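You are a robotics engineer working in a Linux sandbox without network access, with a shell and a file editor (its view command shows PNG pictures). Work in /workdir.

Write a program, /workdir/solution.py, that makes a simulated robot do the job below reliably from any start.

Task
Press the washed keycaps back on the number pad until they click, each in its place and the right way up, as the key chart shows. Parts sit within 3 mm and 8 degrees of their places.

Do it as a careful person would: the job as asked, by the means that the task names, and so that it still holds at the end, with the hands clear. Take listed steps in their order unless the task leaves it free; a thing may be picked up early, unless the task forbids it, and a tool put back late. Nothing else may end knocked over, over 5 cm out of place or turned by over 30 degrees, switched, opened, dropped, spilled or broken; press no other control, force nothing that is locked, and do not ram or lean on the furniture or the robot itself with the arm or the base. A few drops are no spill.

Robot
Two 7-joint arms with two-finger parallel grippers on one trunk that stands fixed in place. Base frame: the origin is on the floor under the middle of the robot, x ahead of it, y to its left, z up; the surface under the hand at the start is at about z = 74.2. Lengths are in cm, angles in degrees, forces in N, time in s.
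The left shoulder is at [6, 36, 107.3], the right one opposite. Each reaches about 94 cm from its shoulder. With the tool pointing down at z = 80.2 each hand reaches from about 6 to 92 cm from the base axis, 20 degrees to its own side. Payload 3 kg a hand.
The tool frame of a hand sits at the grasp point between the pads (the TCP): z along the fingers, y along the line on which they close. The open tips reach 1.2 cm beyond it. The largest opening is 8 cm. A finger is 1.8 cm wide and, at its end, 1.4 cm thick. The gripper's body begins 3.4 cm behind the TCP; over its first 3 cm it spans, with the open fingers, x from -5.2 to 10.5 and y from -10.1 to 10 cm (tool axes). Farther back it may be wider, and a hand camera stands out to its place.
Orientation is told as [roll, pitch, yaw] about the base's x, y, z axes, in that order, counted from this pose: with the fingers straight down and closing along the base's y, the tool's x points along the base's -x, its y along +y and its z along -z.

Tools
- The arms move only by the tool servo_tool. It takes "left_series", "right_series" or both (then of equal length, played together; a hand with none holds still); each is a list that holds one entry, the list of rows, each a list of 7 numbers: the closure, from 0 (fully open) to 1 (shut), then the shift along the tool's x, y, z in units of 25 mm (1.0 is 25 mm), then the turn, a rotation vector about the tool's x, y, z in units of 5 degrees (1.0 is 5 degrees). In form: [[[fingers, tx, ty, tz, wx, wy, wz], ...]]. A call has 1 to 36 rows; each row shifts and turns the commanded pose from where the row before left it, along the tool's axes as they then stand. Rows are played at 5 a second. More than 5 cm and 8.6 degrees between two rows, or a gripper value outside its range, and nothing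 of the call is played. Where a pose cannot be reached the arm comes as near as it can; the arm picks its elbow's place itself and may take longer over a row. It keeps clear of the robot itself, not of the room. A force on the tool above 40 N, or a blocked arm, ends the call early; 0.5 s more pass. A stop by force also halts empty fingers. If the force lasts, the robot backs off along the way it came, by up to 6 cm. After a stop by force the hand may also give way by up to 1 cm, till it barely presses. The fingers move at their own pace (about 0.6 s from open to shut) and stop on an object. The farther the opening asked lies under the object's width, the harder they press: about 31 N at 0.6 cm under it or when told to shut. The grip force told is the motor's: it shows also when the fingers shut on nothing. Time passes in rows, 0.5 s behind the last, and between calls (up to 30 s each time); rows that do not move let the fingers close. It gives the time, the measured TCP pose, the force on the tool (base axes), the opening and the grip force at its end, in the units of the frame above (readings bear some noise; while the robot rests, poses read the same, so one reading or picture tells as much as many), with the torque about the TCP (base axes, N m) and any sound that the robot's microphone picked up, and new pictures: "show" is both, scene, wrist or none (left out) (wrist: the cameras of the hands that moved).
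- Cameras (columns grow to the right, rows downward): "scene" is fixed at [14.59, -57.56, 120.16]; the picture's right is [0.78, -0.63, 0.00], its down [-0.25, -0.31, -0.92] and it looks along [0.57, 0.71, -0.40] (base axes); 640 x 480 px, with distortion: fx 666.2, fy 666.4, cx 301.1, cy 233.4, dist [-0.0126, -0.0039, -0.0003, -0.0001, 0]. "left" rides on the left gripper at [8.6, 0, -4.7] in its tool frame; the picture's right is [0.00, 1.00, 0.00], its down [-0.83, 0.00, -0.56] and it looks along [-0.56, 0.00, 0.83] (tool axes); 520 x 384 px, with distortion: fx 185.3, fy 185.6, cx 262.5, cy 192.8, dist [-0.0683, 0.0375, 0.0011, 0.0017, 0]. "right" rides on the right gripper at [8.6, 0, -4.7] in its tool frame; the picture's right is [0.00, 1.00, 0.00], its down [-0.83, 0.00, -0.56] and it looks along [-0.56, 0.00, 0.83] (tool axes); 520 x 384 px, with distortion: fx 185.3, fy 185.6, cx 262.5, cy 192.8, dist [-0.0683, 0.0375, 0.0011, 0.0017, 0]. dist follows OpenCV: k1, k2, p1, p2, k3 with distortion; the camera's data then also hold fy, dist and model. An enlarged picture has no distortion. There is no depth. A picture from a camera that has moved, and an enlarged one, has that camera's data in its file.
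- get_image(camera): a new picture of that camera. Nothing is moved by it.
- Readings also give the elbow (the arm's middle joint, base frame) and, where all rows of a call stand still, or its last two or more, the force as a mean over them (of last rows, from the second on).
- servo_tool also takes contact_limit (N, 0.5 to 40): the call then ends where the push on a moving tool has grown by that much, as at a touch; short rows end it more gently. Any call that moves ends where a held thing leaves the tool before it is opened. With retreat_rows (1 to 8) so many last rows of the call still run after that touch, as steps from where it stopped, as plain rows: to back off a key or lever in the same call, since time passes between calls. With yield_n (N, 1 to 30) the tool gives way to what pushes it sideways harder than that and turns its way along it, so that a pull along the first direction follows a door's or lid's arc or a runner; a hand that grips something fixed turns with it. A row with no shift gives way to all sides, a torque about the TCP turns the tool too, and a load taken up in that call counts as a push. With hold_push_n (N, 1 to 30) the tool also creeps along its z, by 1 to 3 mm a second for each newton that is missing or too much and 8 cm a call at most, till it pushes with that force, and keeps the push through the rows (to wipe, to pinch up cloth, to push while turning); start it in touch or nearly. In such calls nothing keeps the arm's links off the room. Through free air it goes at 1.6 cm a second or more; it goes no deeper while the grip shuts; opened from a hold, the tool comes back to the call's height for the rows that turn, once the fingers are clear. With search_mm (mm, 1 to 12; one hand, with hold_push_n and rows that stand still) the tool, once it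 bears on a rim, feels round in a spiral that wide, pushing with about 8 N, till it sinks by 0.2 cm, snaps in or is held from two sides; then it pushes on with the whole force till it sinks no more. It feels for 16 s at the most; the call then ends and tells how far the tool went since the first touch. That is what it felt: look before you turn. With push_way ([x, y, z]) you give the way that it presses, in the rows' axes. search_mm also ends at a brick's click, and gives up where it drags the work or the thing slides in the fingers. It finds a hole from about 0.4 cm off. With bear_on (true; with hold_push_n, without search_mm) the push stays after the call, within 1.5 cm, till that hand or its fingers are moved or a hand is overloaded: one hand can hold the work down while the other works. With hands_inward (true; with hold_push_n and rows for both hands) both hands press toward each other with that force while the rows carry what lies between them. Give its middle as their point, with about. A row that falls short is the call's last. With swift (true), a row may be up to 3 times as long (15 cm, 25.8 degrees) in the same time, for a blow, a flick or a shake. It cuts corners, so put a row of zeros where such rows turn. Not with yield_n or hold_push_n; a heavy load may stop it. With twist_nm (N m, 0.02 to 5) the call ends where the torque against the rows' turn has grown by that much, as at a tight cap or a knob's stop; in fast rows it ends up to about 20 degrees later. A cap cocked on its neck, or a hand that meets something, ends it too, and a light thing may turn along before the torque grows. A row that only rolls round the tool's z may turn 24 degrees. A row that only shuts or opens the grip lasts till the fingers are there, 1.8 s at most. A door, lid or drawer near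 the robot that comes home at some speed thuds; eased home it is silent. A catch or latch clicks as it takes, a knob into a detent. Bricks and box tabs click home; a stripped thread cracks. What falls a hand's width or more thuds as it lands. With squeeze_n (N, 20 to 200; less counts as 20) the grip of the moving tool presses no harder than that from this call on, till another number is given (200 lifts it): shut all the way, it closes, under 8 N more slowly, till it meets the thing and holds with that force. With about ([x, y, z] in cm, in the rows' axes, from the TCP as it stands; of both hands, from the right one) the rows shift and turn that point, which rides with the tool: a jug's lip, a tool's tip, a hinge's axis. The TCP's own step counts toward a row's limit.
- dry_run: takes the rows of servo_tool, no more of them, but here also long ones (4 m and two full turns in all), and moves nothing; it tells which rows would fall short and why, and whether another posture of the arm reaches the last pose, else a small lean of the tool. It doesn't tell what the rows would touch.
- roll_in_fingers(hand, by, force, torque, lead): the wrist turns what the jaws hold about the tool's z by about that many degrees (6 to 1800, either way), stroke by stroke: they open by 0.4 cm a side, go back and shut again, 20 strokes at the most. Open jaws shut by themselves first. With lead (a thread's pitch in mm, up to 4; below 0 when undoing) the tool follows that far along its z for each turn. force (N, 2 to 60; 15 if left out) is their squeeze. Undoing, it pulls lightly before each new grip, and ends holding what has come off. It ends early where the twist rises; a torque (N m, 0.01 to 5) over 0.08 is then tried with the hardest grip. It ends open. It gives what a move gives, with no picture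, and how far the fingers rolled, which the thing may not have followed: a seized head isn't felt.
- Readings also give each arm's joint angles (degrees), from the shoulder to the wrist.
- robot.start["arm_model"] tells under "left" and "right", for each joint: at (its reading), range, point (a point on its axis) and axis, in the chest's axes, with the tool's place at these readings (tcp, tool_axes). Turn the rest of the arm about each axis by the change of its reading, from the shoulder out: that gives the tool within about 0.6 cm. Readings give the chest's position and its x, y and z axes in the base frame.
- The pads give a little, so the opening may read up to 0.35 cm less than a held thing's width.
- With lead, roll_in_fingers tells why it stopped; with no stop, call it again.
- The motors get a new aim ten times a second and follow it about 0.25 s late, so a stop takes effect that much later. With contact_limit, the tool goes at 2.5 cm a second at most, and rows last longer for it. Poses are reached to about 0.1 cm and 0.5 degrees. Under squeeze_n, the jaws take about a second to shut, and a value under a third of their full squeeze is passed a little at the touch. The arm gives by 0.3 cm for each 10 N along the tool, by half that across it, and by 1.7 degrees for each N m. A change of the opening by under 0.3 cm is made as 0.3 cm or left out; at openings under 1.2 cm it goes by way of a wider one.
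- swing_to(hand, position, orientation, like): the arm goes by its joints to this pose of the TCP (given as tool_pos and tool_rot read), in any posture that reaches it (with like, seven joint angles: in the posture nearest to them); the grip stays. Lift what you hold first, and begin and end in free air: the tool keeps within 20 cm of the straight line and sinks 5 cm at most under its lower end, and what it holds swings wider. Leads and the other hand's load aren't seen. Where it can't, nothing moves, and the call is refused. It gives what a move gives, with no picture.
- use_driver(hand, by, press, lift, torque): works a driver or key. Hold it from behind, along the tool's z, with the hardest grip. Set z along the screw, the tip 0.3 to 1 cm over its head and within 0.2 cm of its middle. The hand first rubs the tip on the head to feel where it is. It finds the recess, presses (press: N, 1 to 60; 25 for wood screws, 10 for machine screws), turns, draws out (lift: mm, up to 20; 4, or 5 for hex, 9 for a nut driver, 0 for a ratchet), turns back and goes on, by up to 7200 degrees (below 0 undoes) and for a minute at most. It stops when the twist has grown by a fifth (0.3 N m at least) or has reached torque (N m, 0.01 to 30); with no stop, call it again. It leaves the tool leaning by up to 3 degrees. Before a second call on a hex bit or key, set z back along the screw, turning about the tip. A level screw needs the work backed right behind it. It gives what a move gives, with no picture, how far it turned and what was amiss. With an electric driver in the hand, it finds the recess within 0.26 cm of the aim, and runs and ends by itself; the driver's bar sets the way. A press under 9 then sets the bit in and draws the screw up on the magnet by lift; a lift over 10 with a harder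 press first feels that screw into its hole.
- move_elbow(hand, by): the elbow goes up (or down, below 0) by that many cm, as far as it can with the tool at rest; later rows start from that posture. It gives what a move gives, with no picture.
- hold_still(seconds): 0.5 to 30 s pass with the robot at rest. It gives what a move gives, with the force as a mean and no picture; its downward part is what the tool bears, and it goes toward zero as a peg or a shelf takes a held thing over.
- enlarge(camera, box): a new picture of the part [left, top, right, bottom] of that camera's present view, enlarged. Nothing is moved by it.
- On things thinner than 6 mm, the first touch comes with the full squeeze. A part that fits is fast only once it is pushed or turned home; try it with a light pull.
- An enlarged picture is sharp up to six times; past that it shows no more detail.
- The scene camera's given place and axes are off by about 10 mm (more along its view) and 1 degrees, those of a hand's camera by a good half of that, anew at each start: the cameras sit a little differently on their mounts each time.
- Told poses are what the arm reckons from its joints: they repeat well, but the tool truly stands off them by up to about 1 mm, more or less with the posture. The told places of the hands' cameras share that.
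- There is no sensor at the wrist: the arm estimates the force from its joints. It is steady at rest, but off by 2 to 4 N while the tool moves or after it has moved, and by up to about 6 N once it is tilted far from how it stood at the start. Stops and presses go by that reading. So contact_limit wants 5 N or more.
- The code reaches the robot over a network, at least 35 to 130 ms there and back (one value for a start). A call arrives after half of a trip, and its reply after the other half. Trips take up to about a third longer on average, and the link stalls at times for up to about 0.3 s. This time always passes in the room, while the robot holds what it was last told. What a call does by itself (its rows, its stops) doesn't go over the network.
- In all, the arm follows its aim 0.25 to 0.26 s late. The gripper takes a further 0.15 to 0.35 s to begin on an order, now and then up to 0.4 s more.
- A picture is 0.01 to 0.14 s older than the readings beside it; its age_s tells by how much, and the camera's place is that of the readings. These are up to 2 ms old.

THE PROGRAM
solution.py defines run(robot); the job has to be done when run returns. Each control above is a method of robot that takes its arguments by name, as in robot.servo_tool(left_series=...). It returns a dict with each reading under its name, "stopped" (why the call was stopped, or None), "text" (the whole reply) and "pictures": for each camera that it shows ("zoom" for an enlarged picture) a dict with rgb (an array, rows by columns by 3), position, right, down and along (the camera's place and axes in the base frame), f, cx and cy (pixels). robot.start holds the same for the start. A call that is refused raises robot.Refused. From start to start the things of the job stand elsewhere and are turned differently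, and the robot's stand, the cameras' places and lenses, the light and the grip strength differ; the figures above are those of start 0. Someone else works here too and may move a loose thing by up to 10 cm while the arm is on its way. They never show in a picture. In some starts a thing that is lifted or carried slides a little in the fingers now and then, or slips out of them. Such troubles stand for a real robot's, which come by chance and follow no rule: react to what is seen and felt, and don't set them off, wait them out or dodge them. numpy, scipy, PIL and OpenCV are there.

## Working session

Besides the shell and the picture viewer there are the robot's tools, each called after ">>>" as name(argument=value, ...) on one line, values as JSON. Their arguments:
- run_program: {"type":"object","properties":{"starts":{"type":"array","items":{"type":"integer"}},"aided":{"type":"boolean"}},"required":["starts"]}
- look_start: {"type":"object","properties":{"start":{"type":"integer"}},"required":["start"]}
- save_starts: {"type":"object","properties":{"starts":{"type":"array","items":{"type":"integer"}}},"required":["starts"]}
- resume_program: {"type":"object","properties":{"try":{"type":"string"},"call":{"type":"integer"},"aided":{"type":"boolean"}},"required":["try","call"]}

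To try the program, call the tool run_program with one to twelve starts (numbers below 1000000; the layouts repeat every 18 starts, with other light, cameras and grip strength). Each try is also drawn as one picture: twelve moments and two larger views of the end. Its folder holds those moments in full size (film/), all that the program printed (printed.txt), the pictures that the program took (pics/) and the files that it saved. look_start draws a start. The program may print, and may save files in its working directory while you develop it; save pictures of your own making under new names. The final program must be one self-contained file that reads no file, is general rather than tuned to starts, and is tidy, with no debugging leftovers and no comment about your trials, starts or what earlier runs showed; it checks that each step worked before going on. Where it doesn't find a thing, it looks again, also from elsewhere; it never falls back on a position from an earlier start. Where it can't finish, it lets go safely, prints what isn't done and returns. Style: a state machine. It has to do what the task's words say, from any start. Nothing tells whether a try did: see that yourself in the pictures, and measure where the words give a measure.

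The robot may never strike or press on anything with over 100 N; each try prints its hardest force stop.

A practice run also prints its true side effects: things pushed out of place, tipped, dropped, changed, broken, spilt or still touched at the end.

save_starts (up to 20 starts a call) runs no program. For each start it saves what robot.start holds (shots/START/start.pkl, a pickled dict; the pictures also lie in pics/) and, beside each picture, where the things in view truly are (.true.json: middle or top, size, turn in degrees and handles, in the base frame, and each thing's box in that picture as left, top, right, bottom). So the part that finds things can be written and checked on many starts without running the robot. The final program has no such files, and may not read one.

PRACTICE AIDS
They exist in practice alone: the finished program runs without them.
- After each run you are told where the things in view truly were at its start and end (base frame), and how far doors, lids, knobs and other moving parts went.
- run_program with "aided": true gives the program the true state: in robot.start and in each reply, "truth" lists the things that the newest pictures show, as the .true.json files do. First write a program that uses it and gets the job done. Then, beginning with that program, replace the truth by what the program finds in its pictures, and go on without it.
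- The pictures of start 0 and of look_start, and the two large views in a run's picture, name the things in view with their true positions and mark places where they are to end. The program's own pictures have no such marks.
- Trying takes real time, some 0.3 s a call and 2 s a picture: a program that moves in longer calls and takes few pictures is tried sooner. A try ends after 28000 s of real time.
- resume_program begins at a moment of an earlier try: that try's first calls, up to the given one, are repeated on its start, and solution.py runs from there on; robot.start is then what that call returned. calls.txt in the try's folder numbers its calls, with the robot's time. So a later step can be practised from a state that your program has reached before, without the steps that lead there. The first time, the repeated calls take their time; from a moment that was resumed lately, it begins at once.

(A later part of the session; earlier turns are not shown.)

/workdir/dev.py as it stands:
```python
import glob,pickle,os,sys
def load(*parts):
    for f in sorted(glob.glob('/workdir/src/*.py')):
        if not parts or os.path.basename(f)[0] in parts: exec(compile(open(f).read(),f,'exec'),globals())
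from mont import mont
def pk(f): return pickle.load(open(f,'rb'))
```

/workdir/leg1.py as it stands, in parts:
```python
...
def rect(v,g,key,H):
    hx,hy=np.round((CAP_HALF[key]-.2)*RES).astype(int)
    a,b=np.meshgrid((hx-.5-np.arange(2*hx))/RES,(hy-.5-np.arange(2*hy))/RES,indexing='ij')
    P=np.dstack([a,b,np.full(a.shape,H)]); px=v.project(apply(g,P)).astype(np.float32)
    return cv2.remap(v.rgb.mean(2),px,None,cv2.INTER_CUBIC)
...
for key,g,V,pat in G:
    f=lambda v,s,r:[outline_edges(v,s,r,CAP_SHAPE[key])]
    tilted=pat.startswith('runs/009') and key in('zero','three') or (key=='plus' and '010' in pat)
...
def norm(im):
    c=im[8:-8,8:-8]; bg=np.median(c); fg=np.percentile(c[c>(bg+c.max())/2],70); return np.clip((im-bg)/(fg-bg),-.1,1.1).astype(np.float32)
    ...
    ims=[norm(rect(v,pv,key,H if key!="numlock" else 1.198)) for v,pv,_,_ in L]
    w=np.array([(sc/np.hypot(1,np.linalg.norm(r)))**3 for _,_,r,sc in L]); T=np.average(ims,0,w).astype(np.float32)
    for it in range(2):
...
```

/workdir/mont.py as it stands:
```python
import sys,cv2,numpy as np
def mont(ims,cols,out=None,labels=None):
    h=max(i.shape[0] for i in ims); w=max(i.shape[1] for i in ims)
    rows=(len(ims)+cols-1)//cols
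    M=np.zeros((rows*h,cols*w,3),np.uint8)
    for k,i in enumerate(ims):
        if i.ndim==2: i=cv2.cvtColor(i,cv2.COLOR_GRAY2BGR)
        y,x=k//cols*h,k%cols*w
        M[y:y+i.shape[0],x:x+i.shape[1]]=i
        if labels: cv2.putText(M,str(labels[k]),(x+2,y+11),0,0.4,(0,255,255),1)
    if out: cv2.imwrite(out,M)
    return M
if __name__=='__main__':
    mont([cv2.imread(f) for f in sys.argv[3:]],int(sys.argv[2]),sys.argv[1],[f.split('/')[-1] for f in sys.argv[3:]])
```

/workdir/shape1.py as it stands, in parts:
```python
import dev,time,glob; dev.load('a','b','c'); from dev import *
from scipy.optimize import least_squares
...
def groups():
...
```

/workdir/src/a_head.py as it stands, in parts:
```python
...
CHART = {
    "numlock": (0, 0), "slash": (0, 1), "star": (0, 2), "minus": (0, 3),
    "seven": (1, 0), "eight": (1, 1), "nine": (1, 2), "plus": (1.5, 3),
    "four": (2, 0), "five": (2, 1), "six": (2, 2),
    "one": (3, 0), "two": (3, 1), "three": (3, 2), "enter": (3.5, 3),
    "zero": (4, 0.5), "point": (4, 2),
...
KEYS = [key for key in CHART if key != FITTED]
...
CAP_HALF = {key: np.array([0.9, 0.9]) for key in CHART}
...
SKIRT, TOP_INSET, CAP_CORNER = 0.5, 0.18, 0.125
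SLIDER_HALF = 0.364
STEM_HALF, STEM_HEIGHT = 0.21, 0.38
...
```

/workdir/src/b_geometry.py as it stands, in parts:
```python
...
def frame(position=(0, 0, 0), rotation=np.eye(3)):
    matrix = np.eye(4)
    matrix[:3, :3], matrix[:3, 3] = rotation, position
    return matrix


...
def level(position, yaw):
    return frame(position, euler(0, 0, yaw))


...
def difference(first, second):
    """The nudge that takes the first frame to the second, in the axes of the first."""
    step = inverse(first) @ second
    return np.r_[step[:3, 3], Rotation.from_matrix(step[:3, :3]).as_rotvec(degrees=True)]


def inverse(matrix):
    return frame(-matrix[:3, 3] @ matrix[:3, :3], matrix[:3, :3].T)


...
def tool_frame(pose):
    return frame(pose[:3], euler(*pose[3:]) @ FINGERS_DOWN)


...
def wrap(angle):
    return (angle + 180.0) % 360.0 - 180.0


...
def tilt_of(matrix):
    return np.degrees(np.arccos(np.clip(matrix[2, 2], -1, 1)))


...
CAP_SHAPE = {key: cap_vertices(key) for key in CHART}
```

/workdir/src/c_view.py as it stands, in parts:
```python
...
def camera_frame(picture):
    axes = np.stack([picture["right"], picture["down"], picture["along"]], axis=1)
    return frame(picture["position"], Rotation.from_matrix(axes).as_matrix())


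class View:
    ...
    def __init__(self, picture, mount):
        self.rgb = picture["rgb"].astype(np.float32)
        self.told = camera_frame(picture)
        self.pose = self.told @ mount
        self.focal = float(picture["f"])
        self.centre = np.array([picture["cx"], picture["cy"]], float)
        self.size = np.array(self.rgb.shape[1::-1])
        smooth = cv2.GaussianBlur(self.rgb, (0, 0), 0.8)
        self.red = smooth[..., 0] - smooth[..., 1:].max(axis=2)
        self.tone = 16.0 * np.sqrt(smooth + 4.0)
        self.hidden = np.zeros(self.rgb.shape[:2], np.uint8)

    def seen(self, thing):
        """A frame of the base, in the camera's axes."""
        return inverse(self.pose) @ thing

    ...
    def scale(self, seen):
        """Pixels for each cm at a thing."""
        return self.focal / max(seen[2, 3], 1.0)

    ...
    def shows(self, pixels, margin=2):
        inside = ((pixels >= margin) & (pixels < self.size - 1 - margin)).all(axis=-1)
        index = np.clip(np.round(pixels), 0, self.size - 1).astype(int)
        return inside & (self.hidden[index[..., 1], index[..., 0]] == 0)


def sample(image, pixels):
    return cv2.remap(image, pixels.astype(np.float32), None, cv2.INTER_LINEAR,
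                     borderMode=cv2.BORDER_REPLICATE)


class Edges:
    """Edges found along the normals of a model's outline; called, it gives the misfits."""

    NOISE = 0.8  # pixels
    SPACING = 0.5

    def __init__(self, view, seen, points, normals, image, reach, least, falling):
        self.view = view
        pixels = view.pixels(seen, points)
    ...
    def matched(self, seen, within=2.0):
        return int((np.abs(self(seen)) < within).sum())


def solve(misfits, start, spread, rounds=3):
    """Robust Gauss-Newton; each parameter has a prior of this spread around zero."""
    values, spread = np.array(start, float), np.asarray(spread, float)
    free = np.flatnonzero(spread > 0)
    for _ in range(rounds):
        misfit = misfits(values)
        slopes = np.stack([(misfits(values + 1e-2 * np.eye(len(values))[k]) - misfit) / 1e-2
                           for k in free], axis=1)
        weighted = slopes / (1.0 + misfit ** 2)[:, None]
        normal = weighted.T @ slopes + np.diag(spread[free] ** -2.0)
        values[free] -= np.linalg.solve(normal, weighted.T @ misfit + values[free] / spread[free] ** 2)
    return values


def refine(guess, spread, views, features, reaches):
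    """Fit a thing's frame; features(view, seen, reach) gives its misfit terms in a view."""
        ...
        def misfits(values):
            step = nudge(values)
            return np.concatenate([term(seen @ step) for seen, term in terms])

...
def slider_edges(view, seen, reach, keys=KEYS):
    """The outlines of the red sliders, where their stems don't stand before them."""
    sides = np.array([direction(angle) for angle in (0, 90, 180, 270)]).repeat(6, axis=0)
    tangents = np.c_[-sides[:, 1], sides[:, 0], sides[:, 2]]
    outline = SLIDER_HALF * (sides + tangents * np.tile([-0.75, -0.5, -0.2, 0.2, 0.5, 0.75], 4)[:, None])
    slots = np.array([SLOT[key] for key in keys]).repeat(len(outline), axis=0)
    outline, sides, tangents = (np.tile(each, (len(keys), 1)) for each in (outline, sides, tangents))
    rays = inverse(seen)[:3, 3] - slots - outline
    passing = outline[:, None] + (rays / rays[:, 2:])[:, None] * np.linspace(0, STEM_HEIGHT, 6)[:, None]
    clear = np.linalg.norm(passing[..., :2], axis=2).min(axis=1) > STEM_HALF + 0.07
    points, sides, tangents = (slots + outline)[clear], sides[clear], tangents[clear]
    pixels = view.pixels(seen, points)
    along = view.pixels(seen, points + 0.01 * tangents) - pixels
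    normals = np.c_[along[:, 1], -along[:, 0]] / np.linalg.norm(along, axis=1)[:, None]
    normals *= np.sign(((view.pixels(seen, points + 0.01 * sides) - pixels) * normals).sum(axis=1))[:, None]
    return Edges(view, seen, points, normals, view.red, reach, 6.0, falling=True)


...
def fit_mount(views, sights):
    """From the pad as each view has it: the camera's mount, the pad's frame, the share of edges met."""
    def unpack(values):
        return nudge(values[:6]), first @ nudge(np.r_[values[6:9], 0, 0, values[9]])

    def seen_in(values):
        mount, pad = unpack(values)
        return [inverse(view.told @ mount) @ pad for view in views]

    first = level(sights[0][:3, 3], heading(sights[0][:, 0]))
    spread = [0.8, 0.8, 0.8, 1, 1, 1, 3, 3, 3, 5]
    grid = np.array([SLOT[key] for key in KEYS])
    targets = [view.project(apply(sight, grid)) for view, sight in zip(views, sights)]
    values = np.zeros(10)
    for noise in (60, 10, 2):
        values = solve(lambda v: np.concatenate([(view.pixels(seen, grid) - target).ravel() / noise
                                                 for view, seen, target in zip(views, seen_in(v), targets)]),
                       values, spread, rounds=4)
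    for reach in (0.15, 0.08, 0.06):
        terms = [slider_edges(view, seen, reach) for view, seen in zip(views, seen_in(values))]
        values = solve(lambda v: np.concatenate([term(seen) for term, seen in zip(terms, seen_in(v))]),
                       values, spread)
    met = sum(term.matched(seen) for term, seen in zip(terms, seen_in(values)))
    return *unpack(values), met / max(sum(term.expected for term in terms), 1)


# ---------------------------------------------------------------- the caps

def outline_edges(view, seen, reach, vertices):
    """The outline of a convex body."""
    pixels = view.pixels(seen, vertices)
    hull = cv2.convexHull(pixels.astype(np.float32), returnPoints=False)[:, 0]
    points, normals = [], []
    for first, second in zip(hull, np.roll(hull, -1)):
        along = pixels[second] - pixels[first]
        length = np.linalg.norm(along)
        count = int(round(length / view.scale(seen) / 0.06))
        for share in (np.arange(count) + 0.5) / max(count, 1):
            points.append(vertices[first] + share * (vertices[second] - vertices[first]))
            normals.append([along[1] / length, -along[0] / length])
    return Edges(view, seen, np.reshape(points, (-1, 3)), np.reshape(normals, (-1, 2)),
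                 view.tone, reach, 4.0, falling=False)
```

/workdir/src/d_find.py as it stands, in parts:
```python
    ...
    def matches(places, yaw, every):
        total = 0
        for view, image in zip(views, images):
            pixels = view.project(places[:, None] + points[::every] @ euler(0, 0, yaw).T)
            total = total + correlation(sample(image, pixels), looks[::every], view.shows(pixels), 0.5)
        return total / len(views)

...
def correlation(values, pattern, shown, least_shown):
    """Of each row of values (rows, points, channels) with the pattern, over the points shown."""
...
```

View /workdir/v/a.png

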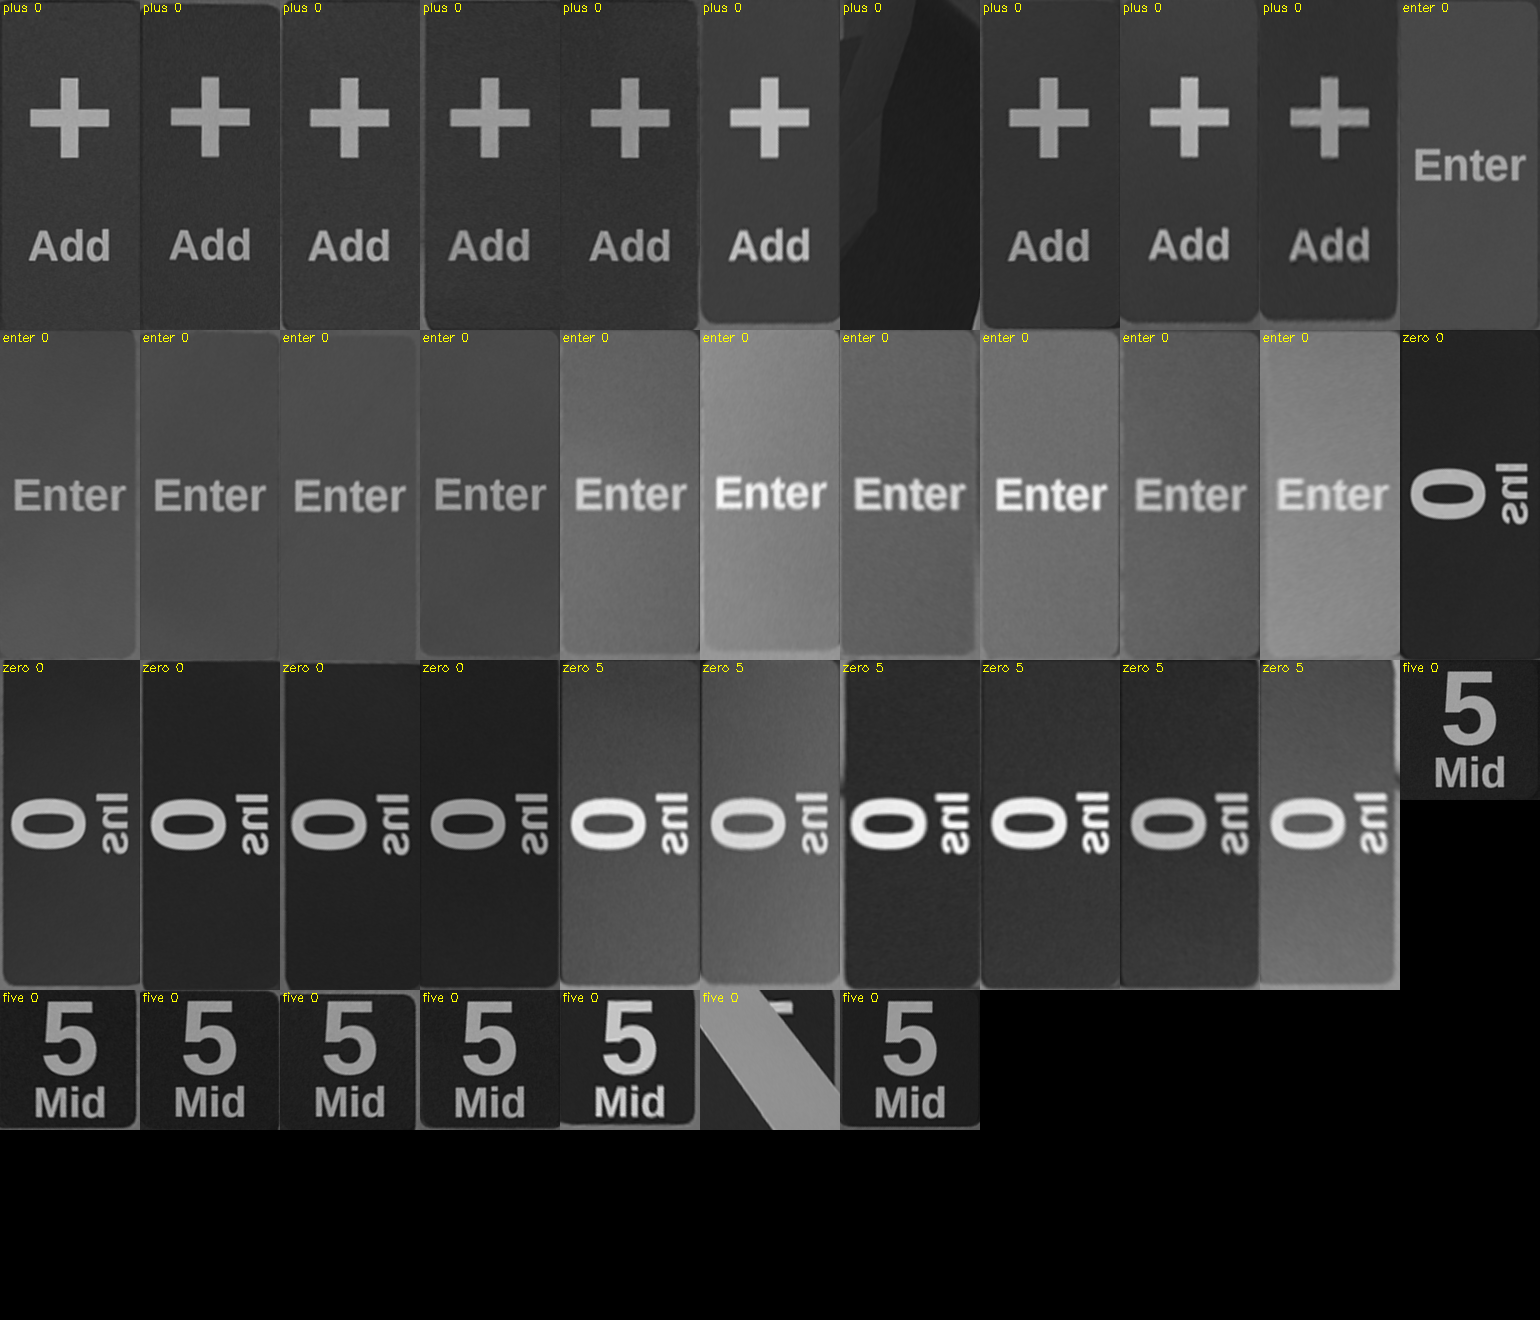

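```bash
cd /workdir && python3 - <<'E'
s=open('leg1.py').read()
s=s.replace("hx,hy=np.round((CAP_HALF[key]-.2)*RES).astype(int)","hx,hy=(110 if key=='plus' else 68),68")
s=s.replace("    w=np.array([(sc","    med=np.median(ims,0); ok=[np.corrcoef(med[8:-8,8:-8].ravel(),im[8:-8,8:-8].ravel())[0,1]>.85 for im in ims]; ims=[i for i,o in zip(ims,ok) if o]; L=[l for l,o in zip(L,ok) if o]\n    w=np.array([(sc")
s+='''
import zlib,base64,textwrap
atlas=np.zeros((len(CHART),220,136),np.uint8)
for k,key in enumerate(CHART):
    T=out[key]; b=(cv2.GaussianBlur(T,(0,0),.6)>.5).astype(np.uint8); b[:5]=0;b[-5:]=0;b[:,:5]=0;b[:,-5:]=0
    n,lb,st,_=cv2.connectedComponentsWithStats(b); b[st[lb,4]<12]=0
    ys,xs=np.nonzero(b); print(key,xs.min()-68,xs.max()+1-68,ys.min()-len(b)//2,ys.max()+1-len(b)//2)
    o=(220-len(b))//2; atlas[k,o:o+len(b)]=b
mont([a*255 for a in atlas],9,'v/a.png')
d=atlas.copy(); d[:,1:]^=atlas[:,:-1]
for name,x in(('plain',atlas),('xor',d)): print(name,len(zlib.compress(np.packbits(x).tobytes(),9)))
txt=base64.b64encode(zlib.compress(np.packbits(atlas).tobytes(),9)).decode()
open('src/a_legends.py','w').write("\\n# The legends in the order of CHART: a bitmap of 220 by 136 dots for each, 100 dots to the cm.\\nLEGEND_BITS = \\"\\"\\"\\n"+"\\n".join(textwrap.wrap(txt,110))+"\\n\\"\\"\\"\\n")
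'''
open('leg1.py','w').write(s)
E
time python3 leg1.py; wc src/a_legends.py
```

```text
numlock 5 shift sd [0.005 0.001] dH 0.0001
slash 11 shift sd [0.004 0.003] dH 0.0002
star 11 shift sd [0.004 0.003] dH -0.0013
minus 11 shift sd [0.002 0.004] dH 0.0027
seven 11 shift sd [0.001 0.002] dH -0.0002
eight 11 shift sd [0.003 0.001] dH -0.0008
nine 10 shift sd [0.004 0.002] dH -0.0007
plus 9 shift sd [0.004 0.004] dH 0.0
four 10 shift sd [0.005 0.003] dH -0.0023
five 7 shift sd [0.002 0.001] dH 0.0009
six 11 shift sd [0.003 0.005] dH -0.0037
one 11 shift sd [0.005 0.009] dH -0.0108
two 5 shift sd [0.004 0.005] dH -0.0093
three 11 shift sd [0.007 0.013] dH -0.0079
enter 11 shift sd [0.008 0.009] dH -0.0116
zero 11 shift sd [0.004 0.004] dH -0.0051
point 11 shift sd [0.004 0.006] dH -0.0066
numlock -55 55 -45 43
slash -32 32 -59 58
star -34 33 -59 58
minus -39 38 -46 58
seven -52 53 -59 56
eight -26 25 -59 57
nine -44 43 -59 57
plus -41 39 -87 96
four -37 38 -59 58
five -34 34 -59 58
six -41 42 -59 57
one -38 37 -58 58
two -53 51 -59 55
three -44 41 -59 57
enter -54 57 -16 16
zero -31 29 -59 58
point -31 29 -13 58
plain 4245
xor 4319
  56   78 5830 src/a_legends.py
real	0m6.927s
user	0m6.180s
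sys	0m0.868s
```

View /workdir/v/a.png

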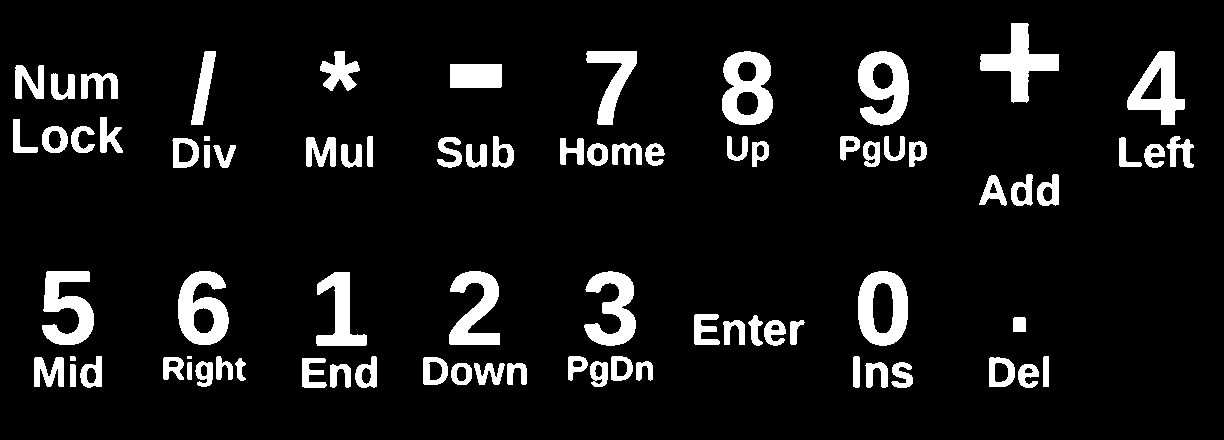

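```bash
cd /workdir && python3 - <<'E'
s=open('src/c_view.py').read()
a=s.index('class Edges:'); b=s.index('def solve(')
s=s[:a]+'''class Term:
    """What a picture tells of some points of a thing; called with the thing's frame, it gives the misfits."""

    def __init__(self, view, points, weights, pixels, expected, match=0.0):
        self.view, self.points, self.weights, self.pixels = view, points, weights, pixels
        self.expected, self.match = expected, match

    def __call__(self, seen):
        return ((self.view.pixels(seen, self.points) - self.pixels) * self.weights).sum(axis=1)

    def met(self, seen):
        return int((np.abs(self(seen)) < 2).sum())


def no_term(view):
    return Term(view, np.zeros((0, 3)), np.zeros((0, 2)), np.zeros((0, 2)), 0)


def edge_term(view, seen, points, normals, image, reach, least):
    """The strongest edges along the normals: falling ones in a plain image, any in a coloured one."""
    pixels = view.pixels(seen, points)
    shown = view.shows(pixels)
    if not shown.any():
        return no_term(view)
    points, pixels, normals = points[shown], pixels[shown], normals[shown]
    span = int(np.ceil(2 * max(reach * view.scale(seen), 1.5))) + 3
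    steps = np.arange(-span, span + 1) / 2
    line = pixels[:, None] + normals[:, None] * steps[:, None]
    along = np.c_[-normals[:, 1], normals[:, 0]][:, None]
    profile = sum(sample(image, line + side * along) for side in (-1.5, 0, 1.5)) / 3
    slope = profile[:, :-4] - profile[:, 4:]
    slope = slope if image.ndim == 2 else np.linalg.norm(slope, axis=2)
    peak = slope[:, 1:-1].argmax(axis=1) + 1
    before, best, after = (slope[np.arange(len(peak)), peak + k] for k in (-1, 0, 1))
    fine = 0.25 * (before - after) / np.minimum(before - 2 * best + after, -1e-6)
    good = (best > least) & (best >= before) & (best >= after)
    found = pixels + normals * (steps[peak + 2] + fine)[:, None]
    return Term(view, points[good], normals[good] / EDGE_NOISE, found[good], len(points))


'''+s[b:]
s=s.replace("return Edges(view, seen, points, normals, view.red, reach, 6.0, falling=True)","return edge_term(view, seen, points, normals, view.red, reach, 6.0)")
s=s.replace("term.matched(seen)","term.met(seen)")
s=s.replace('''        self.tone = 16.0 * np.sqrt(smooth + 4.0)
''','''        self.tone = 16.0 * np.sqrt(smooth + 4.0)
        self.grey = smooth.mean(axis=2)
''')
s=s[:s.index('# ---------------------------------------------------------------- the caps')].rstrip()+'\n'
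open('src/c_view.py','w').write(s)
h=open('src/a_head.py').read()
h=h.replace("SLIDER_HALF = 0.364","LEGEND_HEIGHT = 1.27\nSLIDER_HALF = 0.364")
h+='''
EDGE_NOISE = 0.8  # pixels
'''
open('src/a_head.py','w').write(h)
E
cat > src/d_caps.py <<'E'


# ---------------------------------------------------------------- the caps

def legend_image(key, dots):
    """A legend with so many dots to the cm, and the place of each dot on the cap."""
    bits = np.unpackbits(np.frombuffer(zlib.decompress(base64.b64decode(LEGEND_BITS)), np.uint8))
    bitmap = bits.reshape(len(CHART), 220, 136)[list(CHART).index(key)].astype(np.float32)
    bitmap = (bitmap if CAP_HALF[key][0] > 1 else bitmap[46:-46])[:, 4:-4]
    image = cv2.resize(bitmap, None, fx=dots / 100, fy=dots / 100, interpolation=cv2.INTER_AREA)
    return image, plane_grid(image.shape, dots, LEGEND_HEIGHT)


def plane_grid(shape, dots, height):
    """Points of a level plane in rows that run to the right, the first row foremost."""
    x, y = np.meshgrid(*(((count - 1) / 2 - np.arange(count)) / dots for count in shape), indexing="ij")
    return np.dstack([x, y, np.full(x.shape, height)])


LEGEND_DOTS, COARSE_DOTS = 50, 25
LEGENDS = {key: legend_image(key, LEGEND_DOTS) for key in CHART}
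COARSE_LEGENDS = {key: cv2.GaussianBlur(legend_image(key, COARSE_DOTS)[0], (0, 0), 1.0) for key in CHART}


def legend_term(view, seen, reach, key, shift=(0, 0, 0)):
    """How a cap's legend lies against its print in the picture; match is their correlation."""
    legend, points = LEGENDS[key]
    points = points + shift
    pixels = view.pixels(seen, points)
    shown = view.shows(pixels)
    if shown.mean() < 0.5:
        return no_term(view)
    blur = max(reach * LEGEND_DOTS / 2.5, 0.8)
    legend = cv2.GaussianBlur(legend, (0, 0), np.hypot(blur, LEGEND_DOTS / view.scale(seen)))
    image = cv2.GaussianBlur(sample(view.grey, pixels), (0, 0), blur)
    near = shown & (ndimage.maximum_filter(legend, 9) > 0.1)
    if near.sum() < 50 or image[near].std() < 0.5:
        return no_term(view)
    match = float(np.corrcoef(image[near], legend[near])[0, 1])
    image = (image - image[near].mean()) / image[near].std() * legend[near].std() + legend[near].mean()
    slope = np.stack(np.gradient(legend), axis=2)
    used = near & (np.linalg.norm(slope, axis=2) > 0.06 / blur)
    used[1::2], used[:, 1::2] = False, False
    stretch = np.stack(np.gradient(pixels, axis=(0, 1)), axis=2)[used]
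    slope = np.linalg.solve(stretch, slope[used][..., None])[..., 0]
    found = pixels[used] - slope * ((image - legend)[used] / (slope ** 2).sum(axis=1))[:, None]
    return Term(view, points[used], slope / LEGEND_NOISE, found, int(used.sum()), match)


def outline_term(view, seen, reach, vertices):
    """The outline of a convex body."""
    pixels = view.pixels(seen, vertices)
    hull = cv2.convexHull(pixels.astype(np.float32), returnPoints=False)[:, 0]
    points, normals = [], []
    for first, second in zip(hull, np.roll(hull, -1)):
        along = pixels[second] - pixels[first]
        length = np.linalg.norm(along)
        count = int(round(length / view.scale(seen) / 0.05))
        for share in (np.arange(count) + 0.5) / max(count, 1):
            points.append(vertices[first] + share * (vertices[second] - vertices[first]))
            normals.append([along[1] / length, -along[0] / length])
    return edge_term(view, seen, np.reshape(points, (-1, 3)), np.reshape(normals, (-1, 2)), view.tone, reach, 4.0)


def fit_cap(view, key, guess, spread, reaches=(0.15, 0.1, 0.06, 0.04, 0.03, 0.03)):
    """A cap's frame from its legend and outline, and how well the legend matches."""
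    def features(view, seen, reach):
        return [legend_term(view, seen, reach, key), outline_term(view, seen, reach, CAP_SHAPE[key])]

    place = refine(guess, spread, [view], features, reaches)
    return place, legend_term(view, view.seen(place), 0.03, key).match


def legend_guesses(view, keys, around, radius, turns):
    """Where each legend fits best near this frame, in its plane: (correlation, key, frame), best first."""
    size = int(2 * (radius + 1.2) * COARSE_DOTS)
    grid = plane_grid((size, size), COARSE_DOTS, LEGEND_HEIGHT)
    smooth = cv2.GaussianBlur(view.grey, (0, 0), max(0.4 * view.scale(view.seen(around)) / COARSE_DOTS, 0.1))
    kernel = cv2.getStructuringElement(cv2.MORPH_ELLIPSE, (9, 9))
    best = {}
    for turn in turns:
        turned = around @ level([0, 0, 0], turn)
        pixels = view.pixels(view.seen(turned), grid)
        print_only = cv2.morphologyEx(sample(smooth, pixels), cv2.MORPH_TOPHAT, kernel) * view.shows(pixels)
        print_only = cv2.GaussianBlur(print_only, (0, 0), 0.9)
        for key in keys:
            legend = COARSE_LEGENDS[key]
            scores = cv2.matchTemplate(print_only, legend, cv2.TM_CCOEFF_NORMED)
            scores *= cv2.matchTemplate(print_only, legend, cv2.TM_CCORR) > 4 * legend.sum()
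            _, score, _, (column, row) = cv2.minMaxLoc(scores)
            if key not in best or score > best[key][0]:
                shift = ((size - np.array(legend.shape)) / 2 - [row, column]) / COARSE_DOTS
                best[key] = (score, key, turned @ frame([*shift, 0]))
    return sorted(best.values(), key=lambda guess: -guess[0])


def read_cap(view, keys, around, radius, spread, turns=range(0, 360, 8)):
    """Which of these caps lies near this frame, legend up: (key, frame), or (None, None)."""
    fits = [(*fit_cap(view, key, guess, spread), key)
            for score, key, guess in legend_guesses(view, keys, around, radius, turns)[:3] if score > 0.45]
    place, match, key = max(fits, key=lambda fit: fit[1], default=(None, 0, None))
    return (key, place) if match > LEAST_MATCH else (None, None)
E
echo 'LEGEND_NOISE = 0.15  # of its contrast
LEAST_MATCH = 0.85' >> src/a_head.py
sed -i 's/outline_edges/outline_term/g' leg1.py shape1.py shape2.py; sed -i "s/dev.load('a','b','c')/dev.load('a','b','c','d')/" shape1.py
cat > cls1.py <<'E'
from shape1 import *
G=groups(); rng=np.random.default_rng(0); t0=time.time(); n=0; E=[]
for key,g,V,pat in G:
    if key=='numlock': continue
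    o=[]
    for v in V:
        ar=frame(g[:3,3]+rng.normal(0,[.4,.4,.1])); gs=legend_guesses(v,KEYS,ar,1.5,range(0,360,8))
        fits=[(*fit_cap(v,k,gu,[.3,.3,.3,4,4,5]),k) for s,k,gu in gs[:3]]; fits.sort(key=lambda f:-f[1]); n+=1
        p=fits[0][0]; o.append(f"{'' if fits[0][2]==key else '!'+fits[0][2]} {gs[0][0]:.2f}/{gs[1][0]:.2f} {fits[0][1]:.2f}/{fits[1][1]:.2f}")
        if fits[0][2]==key and fits[0][1]>.85: E.append((key,pat,difference(g,p),p))
    print(key,'|'.join(o))
print((time.time()-t0)/n)
d=[]
for k,pat in {(e[0],e[1]) for e in E}:
    x=np.array([e[2] for e in E if e[:2]==(k,pat)]); d+=list(x-x.mean(0))
print('sd within cap',np.std(d,0)); print('tilts',np.percentile([tilt_of(e[3]) for e in E],[50,75,90,95]))
E
python3 cls1.py
```

```text
slash  0.97/0.80 1.00/0.45| 0.98/0.80 1.00/0.46| 0.98/0.79 1.00/0.46| 0.98/0.80 1.00/0.46| 0.99/0.79 1.00/0.44
slash  0.98/0.80 1.00/0.46| 0.99/0.80 0.99/0.47| 0.99/0.80 1.00/0.49| 0.99/0.79 1.00/0.49| 0.98/0.80 1.00/0.48| 0.98/0.80 1.00/0.43
star  0.98/0.82 1.00/0.62| 0.99/0.84 1.00/0.62| 0.99/0.83 1.00/0.63| 0.98/0.83 1.00/0.64| 0.99/0.83 1.00/0.59
star  0.96/0.82 1.00/0.64| 0.97/0.83 0.99/0.62| 0.96/0.82 0.99/0.62| 0.96/0.82 1.00/0.62| 0.96/0.82 1.00/0.62| 0.96/0.84 1.00/0.64
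minus  0.97/0.81 1.00/0.58| 0.98/0.80 1.00/0.60| 0.98/0.81 1.00/0.60| 0.97/0.81 1.00/0.59| 0.96/0.80 1.00/0.60
minus  1.00/0.82 1.00/0.58| 0.99/0.82 1.00/0.59| 0.98/0.82 1.00/0.61| 0.99/0.82 1.00/0.61| 0.99/0.82 1.00/0.61| 1.00/0.82 1.00/0.59
seven  0.98/0.80 1.00/0.63| 0.98/0.82 1.00/0.66| 0.97/0.81 1.00/0.66| 0.99/0.80 1.00/0.66| 0.99/0.80 1.00/0.66
seven  0.97/0.81 1.00/0.68| 0.97/0.81 0.99/0.69| 0.97/0.80 0.99/0.68| 0.96/0.80 0.99/0.68| 0.97/0.79 1.00/0.67| 0.96/0.81 0.99/0.67
eight  0.97/0.87 1.00/0.76| 0.99/0.86 1.00/0.76| 0.99/0.86 1.00/0.76| 0.99/0.87 1.00/0.76| 0.98/0.86 1.00/0.77
eight  0.96/0.86 1.00/0.76| 0.98/0.86 0.99/0.76| 0.97/0.87 1.00/0.77| 0.97/0.87 1.00/0.77| 0.98/0.87 1.00/0.77| 0.98/0.87 0.99/0.77
nine  0.98/0.88 1.00/0.81| 0.98/0.88 1.00/0.77| 0.99/0.88 1.00/0.81| 0.97/0.88 1.00/0.81
nine  0.99/0.88 1.00/0.79| 0.98/0.88 0.99/0.79| 0.99/0.88 0.99/0.76| 0.97/0.87 1.00/0.81| 0.99/0.88 1.00/0.80| 0.97/0.87 0.99/0.82
plus  0.96/0.75 1.00/0.58| 0.95/0.76 1.00/0.59| 0.96/0.75 1.00/0.48| 0.97/0.75 1.00/0.48| 0.96/0.75 1.00/0.49
plus  0.94/0.76 1.00/0.49|!point 0.68/0.66 0.33/0.30| 0.94/0.76 1.00/0.49| 0.94/0.76 1.00/0.46| 0.94/0.75 0.99/0.48
four  0.95/0.77 1.00/0.50| 0.96/0.76 1.00/0.48| 0.96/0.77 1.00/0.48| 0.96/0.77 1.00/0.48| 0.97/0.77 1.00/0.50
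four  0.97/0.77 0.99/0.47| 0.98/0.77 0.98/0.48| 0.98/0.77 1.00/0.49| 0.99/0.77 1.00/0.49| 0.97/0.79 0.99/0.45
five  0.97/0.87 1.00/0.72| 0.97/0.85 1.00/0.73| 0.96/0.86 1.00/0.73| 0.98/0.87 1.00/0.72| 0.98/0.86 1.00/0.74
five  0.95/0.87 1.00/0.75|!minus 0.68/0.67 0.33/0.30| 0.97/0.86 1.00/0.74
six  0.97/0.87 1.00/0.79| 0.96/0.89 1.00/0.74| 0.98/0.89 1.00/0.72| 0.96/0.88 1.00/0.80| 0.98/0.88 1.00/0.79
six  0.97/0.88 1.00/0.80| 0.98/0.88 0.99/0.79| 0.98/0.86 1.00/0.75| 0.98/0.87 1.00/0.80| 0.97/0.88 1.00/0.74| 0.98/0.88 0.99/0.75
one  0.96/0.77 1.00/0.53| 0.98/0.79 1.00/0.54| 0.98/0.79 0.99/0.53| 0.98/0.78 1.00/0.53| 0.98/0.79 0.99/0.53
one  0.98/0.79 1.00/0.57| 0.99/0.79 0.99/0.59| 0.98/0.79 0.99/0.58| 0.99/0.78 1.00/0.55| 0.99/0.79 1.00/0.60| 0.98/0.80 0.99/0.55
two  0.97/0.79 1.00/0.66| 0.96/0.79 1.00/0.67| 0.96/0.79 1.00/0.66| 0.97/0.80 1.00/0.65| 0.98/0.82 1.00/0.66
three  0.97/0.86 1.00/0.80| 0.95/0.84 1.00/0.81| 0.97/0.85 1.00/0.80| 0.97/0.85 0.99/0.79| 0.95/0.85 1.00/0.80
three  0.97/0.87 1.00/0.81| 0.98/0.85 0.98/0.80| 0.97/0.87 1.00/0.81| 0.98/0.87 1.00/0.80| 0.99/0.86 1.00/0.81| 0.96/0.87 0.99/0.81
enter  0.99/0.73 1.00/0.60| 0.99/0.73 0.99/0.60| 0.99/0.73 1.00/0.61| 0.97/0.73 0.99/0.39| 0.99/0.73 1.00/0.61
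enter  0.99/0.74 0.99/0.52| 0.96/0.74 0.98/0.41| 0.98/0.76 0.99/0.60| 0.98/0.76 0.99/0.64| 0.99/0.73 0.99/0.58| 0.98/0.74 0.97/0.60
zero  0.98/0.87 1.00/0.75| 0.97/0.85 1.00/0.74| 0.97/0.86 1.00/0.75| 0.97/0.86 1.00/0.75| 0.97/0.87 1.00/0.75
zero  0.96/0.87 1.00/0.75| 0.93/0.82 0.99/0.75| 0.97/0.86 0.99/0.76| 0.97/0.87 1.00/0.77| 0.97/0.87 1.00/0.77| 0.96/0.86 0.99/0.77
point  0.97/0.67 1.00/0.53| 0.96/0.66 1.00/0.52| 0.99/0.67 1.00/0.55| 0.96/0.67 0.99/0.53| 0.98/0.66 1.00/0.53
point  0.99/0.66 0.99/0.55| 1.00/0.67 0.99/0.58| 0.99/0.68 0.99/0.55| 0.98/0.67 0.99/0.57| 0.99/0.67 1.00/0.54| 0.98/0.66 0.99/0.54
0.44734289297243446
sd within cap [0.016 0.015 0.023 0.267 0.195 0.078]
tilts [0.286 0.434 0.772 1.246]
```

```bash
cd /workdir && sed -i 's/LEAST_MATCH = 0.85/LEAST_MATCH = 0.9/' src/a_head.py && cat > chk2.py <<'E'
import dev; dev.load('a','b','c'); from dev import *
import glob
np.set_printoptions(suppress=True,linewidth=200,precision=3)
N=frame([8.6,0,-4.7],np.array([[0,1,0],[-.8264,0,-.5631],[-.5631,0,.8264]]).T); N[:3,:3]=Rotation.from_matrix(N[:3,:3]).as_matrix()
for pat in('runs/010_start12/*.pkl','runs/009_start0/[pc]a*.pkl'):
  for h in('left','right'):
    D=[]
    for f in sorted(glob.glob(pat)):
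        p=pk(f)
        if p.get('hand')!=h: continue
        r=p['read']; T=tool_frame(np.r_[r[h+'_tool_pos'],r[h+'_tool_rot']]); D.append(difference(T,camera_frame(p)@inverse(N)))
    D=np.array(D); print(h,len(D),'mean',D.mean(0),'sd',D.std(0)); print(D[:6])
s=pk('shots/12/start.pkl')
for h in('left','right'): print(difference(tool_frame(np.r_[s[h+'_tool_pos'],s[h+'_tool_rot']]),camera_frame(s['pictures'][h])@inverse(N)))
print(p['position'].tolist(),p['right'].tolist(),p['f'],p['cx'],r[h+'_tool_pos'])
E
python3 chk2.py
```

```text
left 56 mean [ 0.055  0.035 -0.025 -0.008  0.041  0.014] sd [0.019 0.017 0.014 0.035 0.03  0.032]
[[ 0.069  0.018 -0.033  0.036  0.08  -0.025]
 [ 0.085  0.036 -0.047  0.04  -0.012 -0.002]
 [ 0.062  0.032 -0.012  0.027  0.022  0.029]
 [ 0.129  0.041 -0.017 -0.017  0.022  0.017]
 [ 0.048  0.052 -0.022  0.007  0.054 -0.043]
 [ 0.057  0.035 -0.028 -0.003  0.081 -0.011]]
right 52 mean [-0.086 -0.112  0.106 -0.     0.058  0.027] sd [0.013 0.017 0.015 0.027 0.032 0.036]
[[-0.1   -0.115  0.088 -0.02   0.047  0.107]
 [-0.1   -0.106  0.088 -0.019  0.047  0.116]
 [-0.082 -0.138  0.127 -0.001  0.118  0.048]
 [-0.091 -0.089  0.128  0.026  0.092  0.055]
 [-0.081 -0.1    0.098  0.015  0.09  -0.032]
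 [-0.101 -0.127  0.081 -0.021  0.103  0.061]]
left 48 mean [ 0.052  0.036 -0.033  0.081  0.028 -0.043] sd [0.017 0.016 0.024 0.069 0.098 0.028]
[[ 0.054  0.011 -0.03   0.126  0.033 -0.076]
 [ 0.055  0.048 -0.02   0.083  0.001 -0.065]
 [ 0.019  0.034 -0.054  0.038 -0.023 -0.085]
 [ 0.029  0.033 -0.052  0.043 -0.11  -0.01 ]
 [ 0.054  0.015 -0.008  0.151  0.118 -0.047]
 [ 0.064  0.041 -0.049  0.126  0.112 -0.006]]
right 57 mean [-0.091 -0.104  0.101  0.063  0.003 -0.051] sd [0.016 0.016 0.024 0.077 0.117 0.028]
[[-0.09  -0.1    0.098  0.154 -0.087 -0.044]
 [-0.091 -0.123  0.079  0.168  0.021 -0.029]
 [-0.081 -0.078  0.119  0.096  0.127 -0.033]
 [-0.074 -0.096  0.103  0.112  0.185 -0.039]
 [-0.109 -0.079  0.076  0.011 -0.126 -0.048]
 [-0.092 -0.087  0.095  0.007 -0.132 -0.086]]
[ 0.044  0.042 -0.012 -0.044  0.054  0.023]
[-0.096 -0.091  0.117 -0.011  0.049  0.046]
[55.21, 3.88, 84.89] [0.0644, 0.9978, -0.0119] 487.4 282.8 [64.66, 3.34, 82.83]
```

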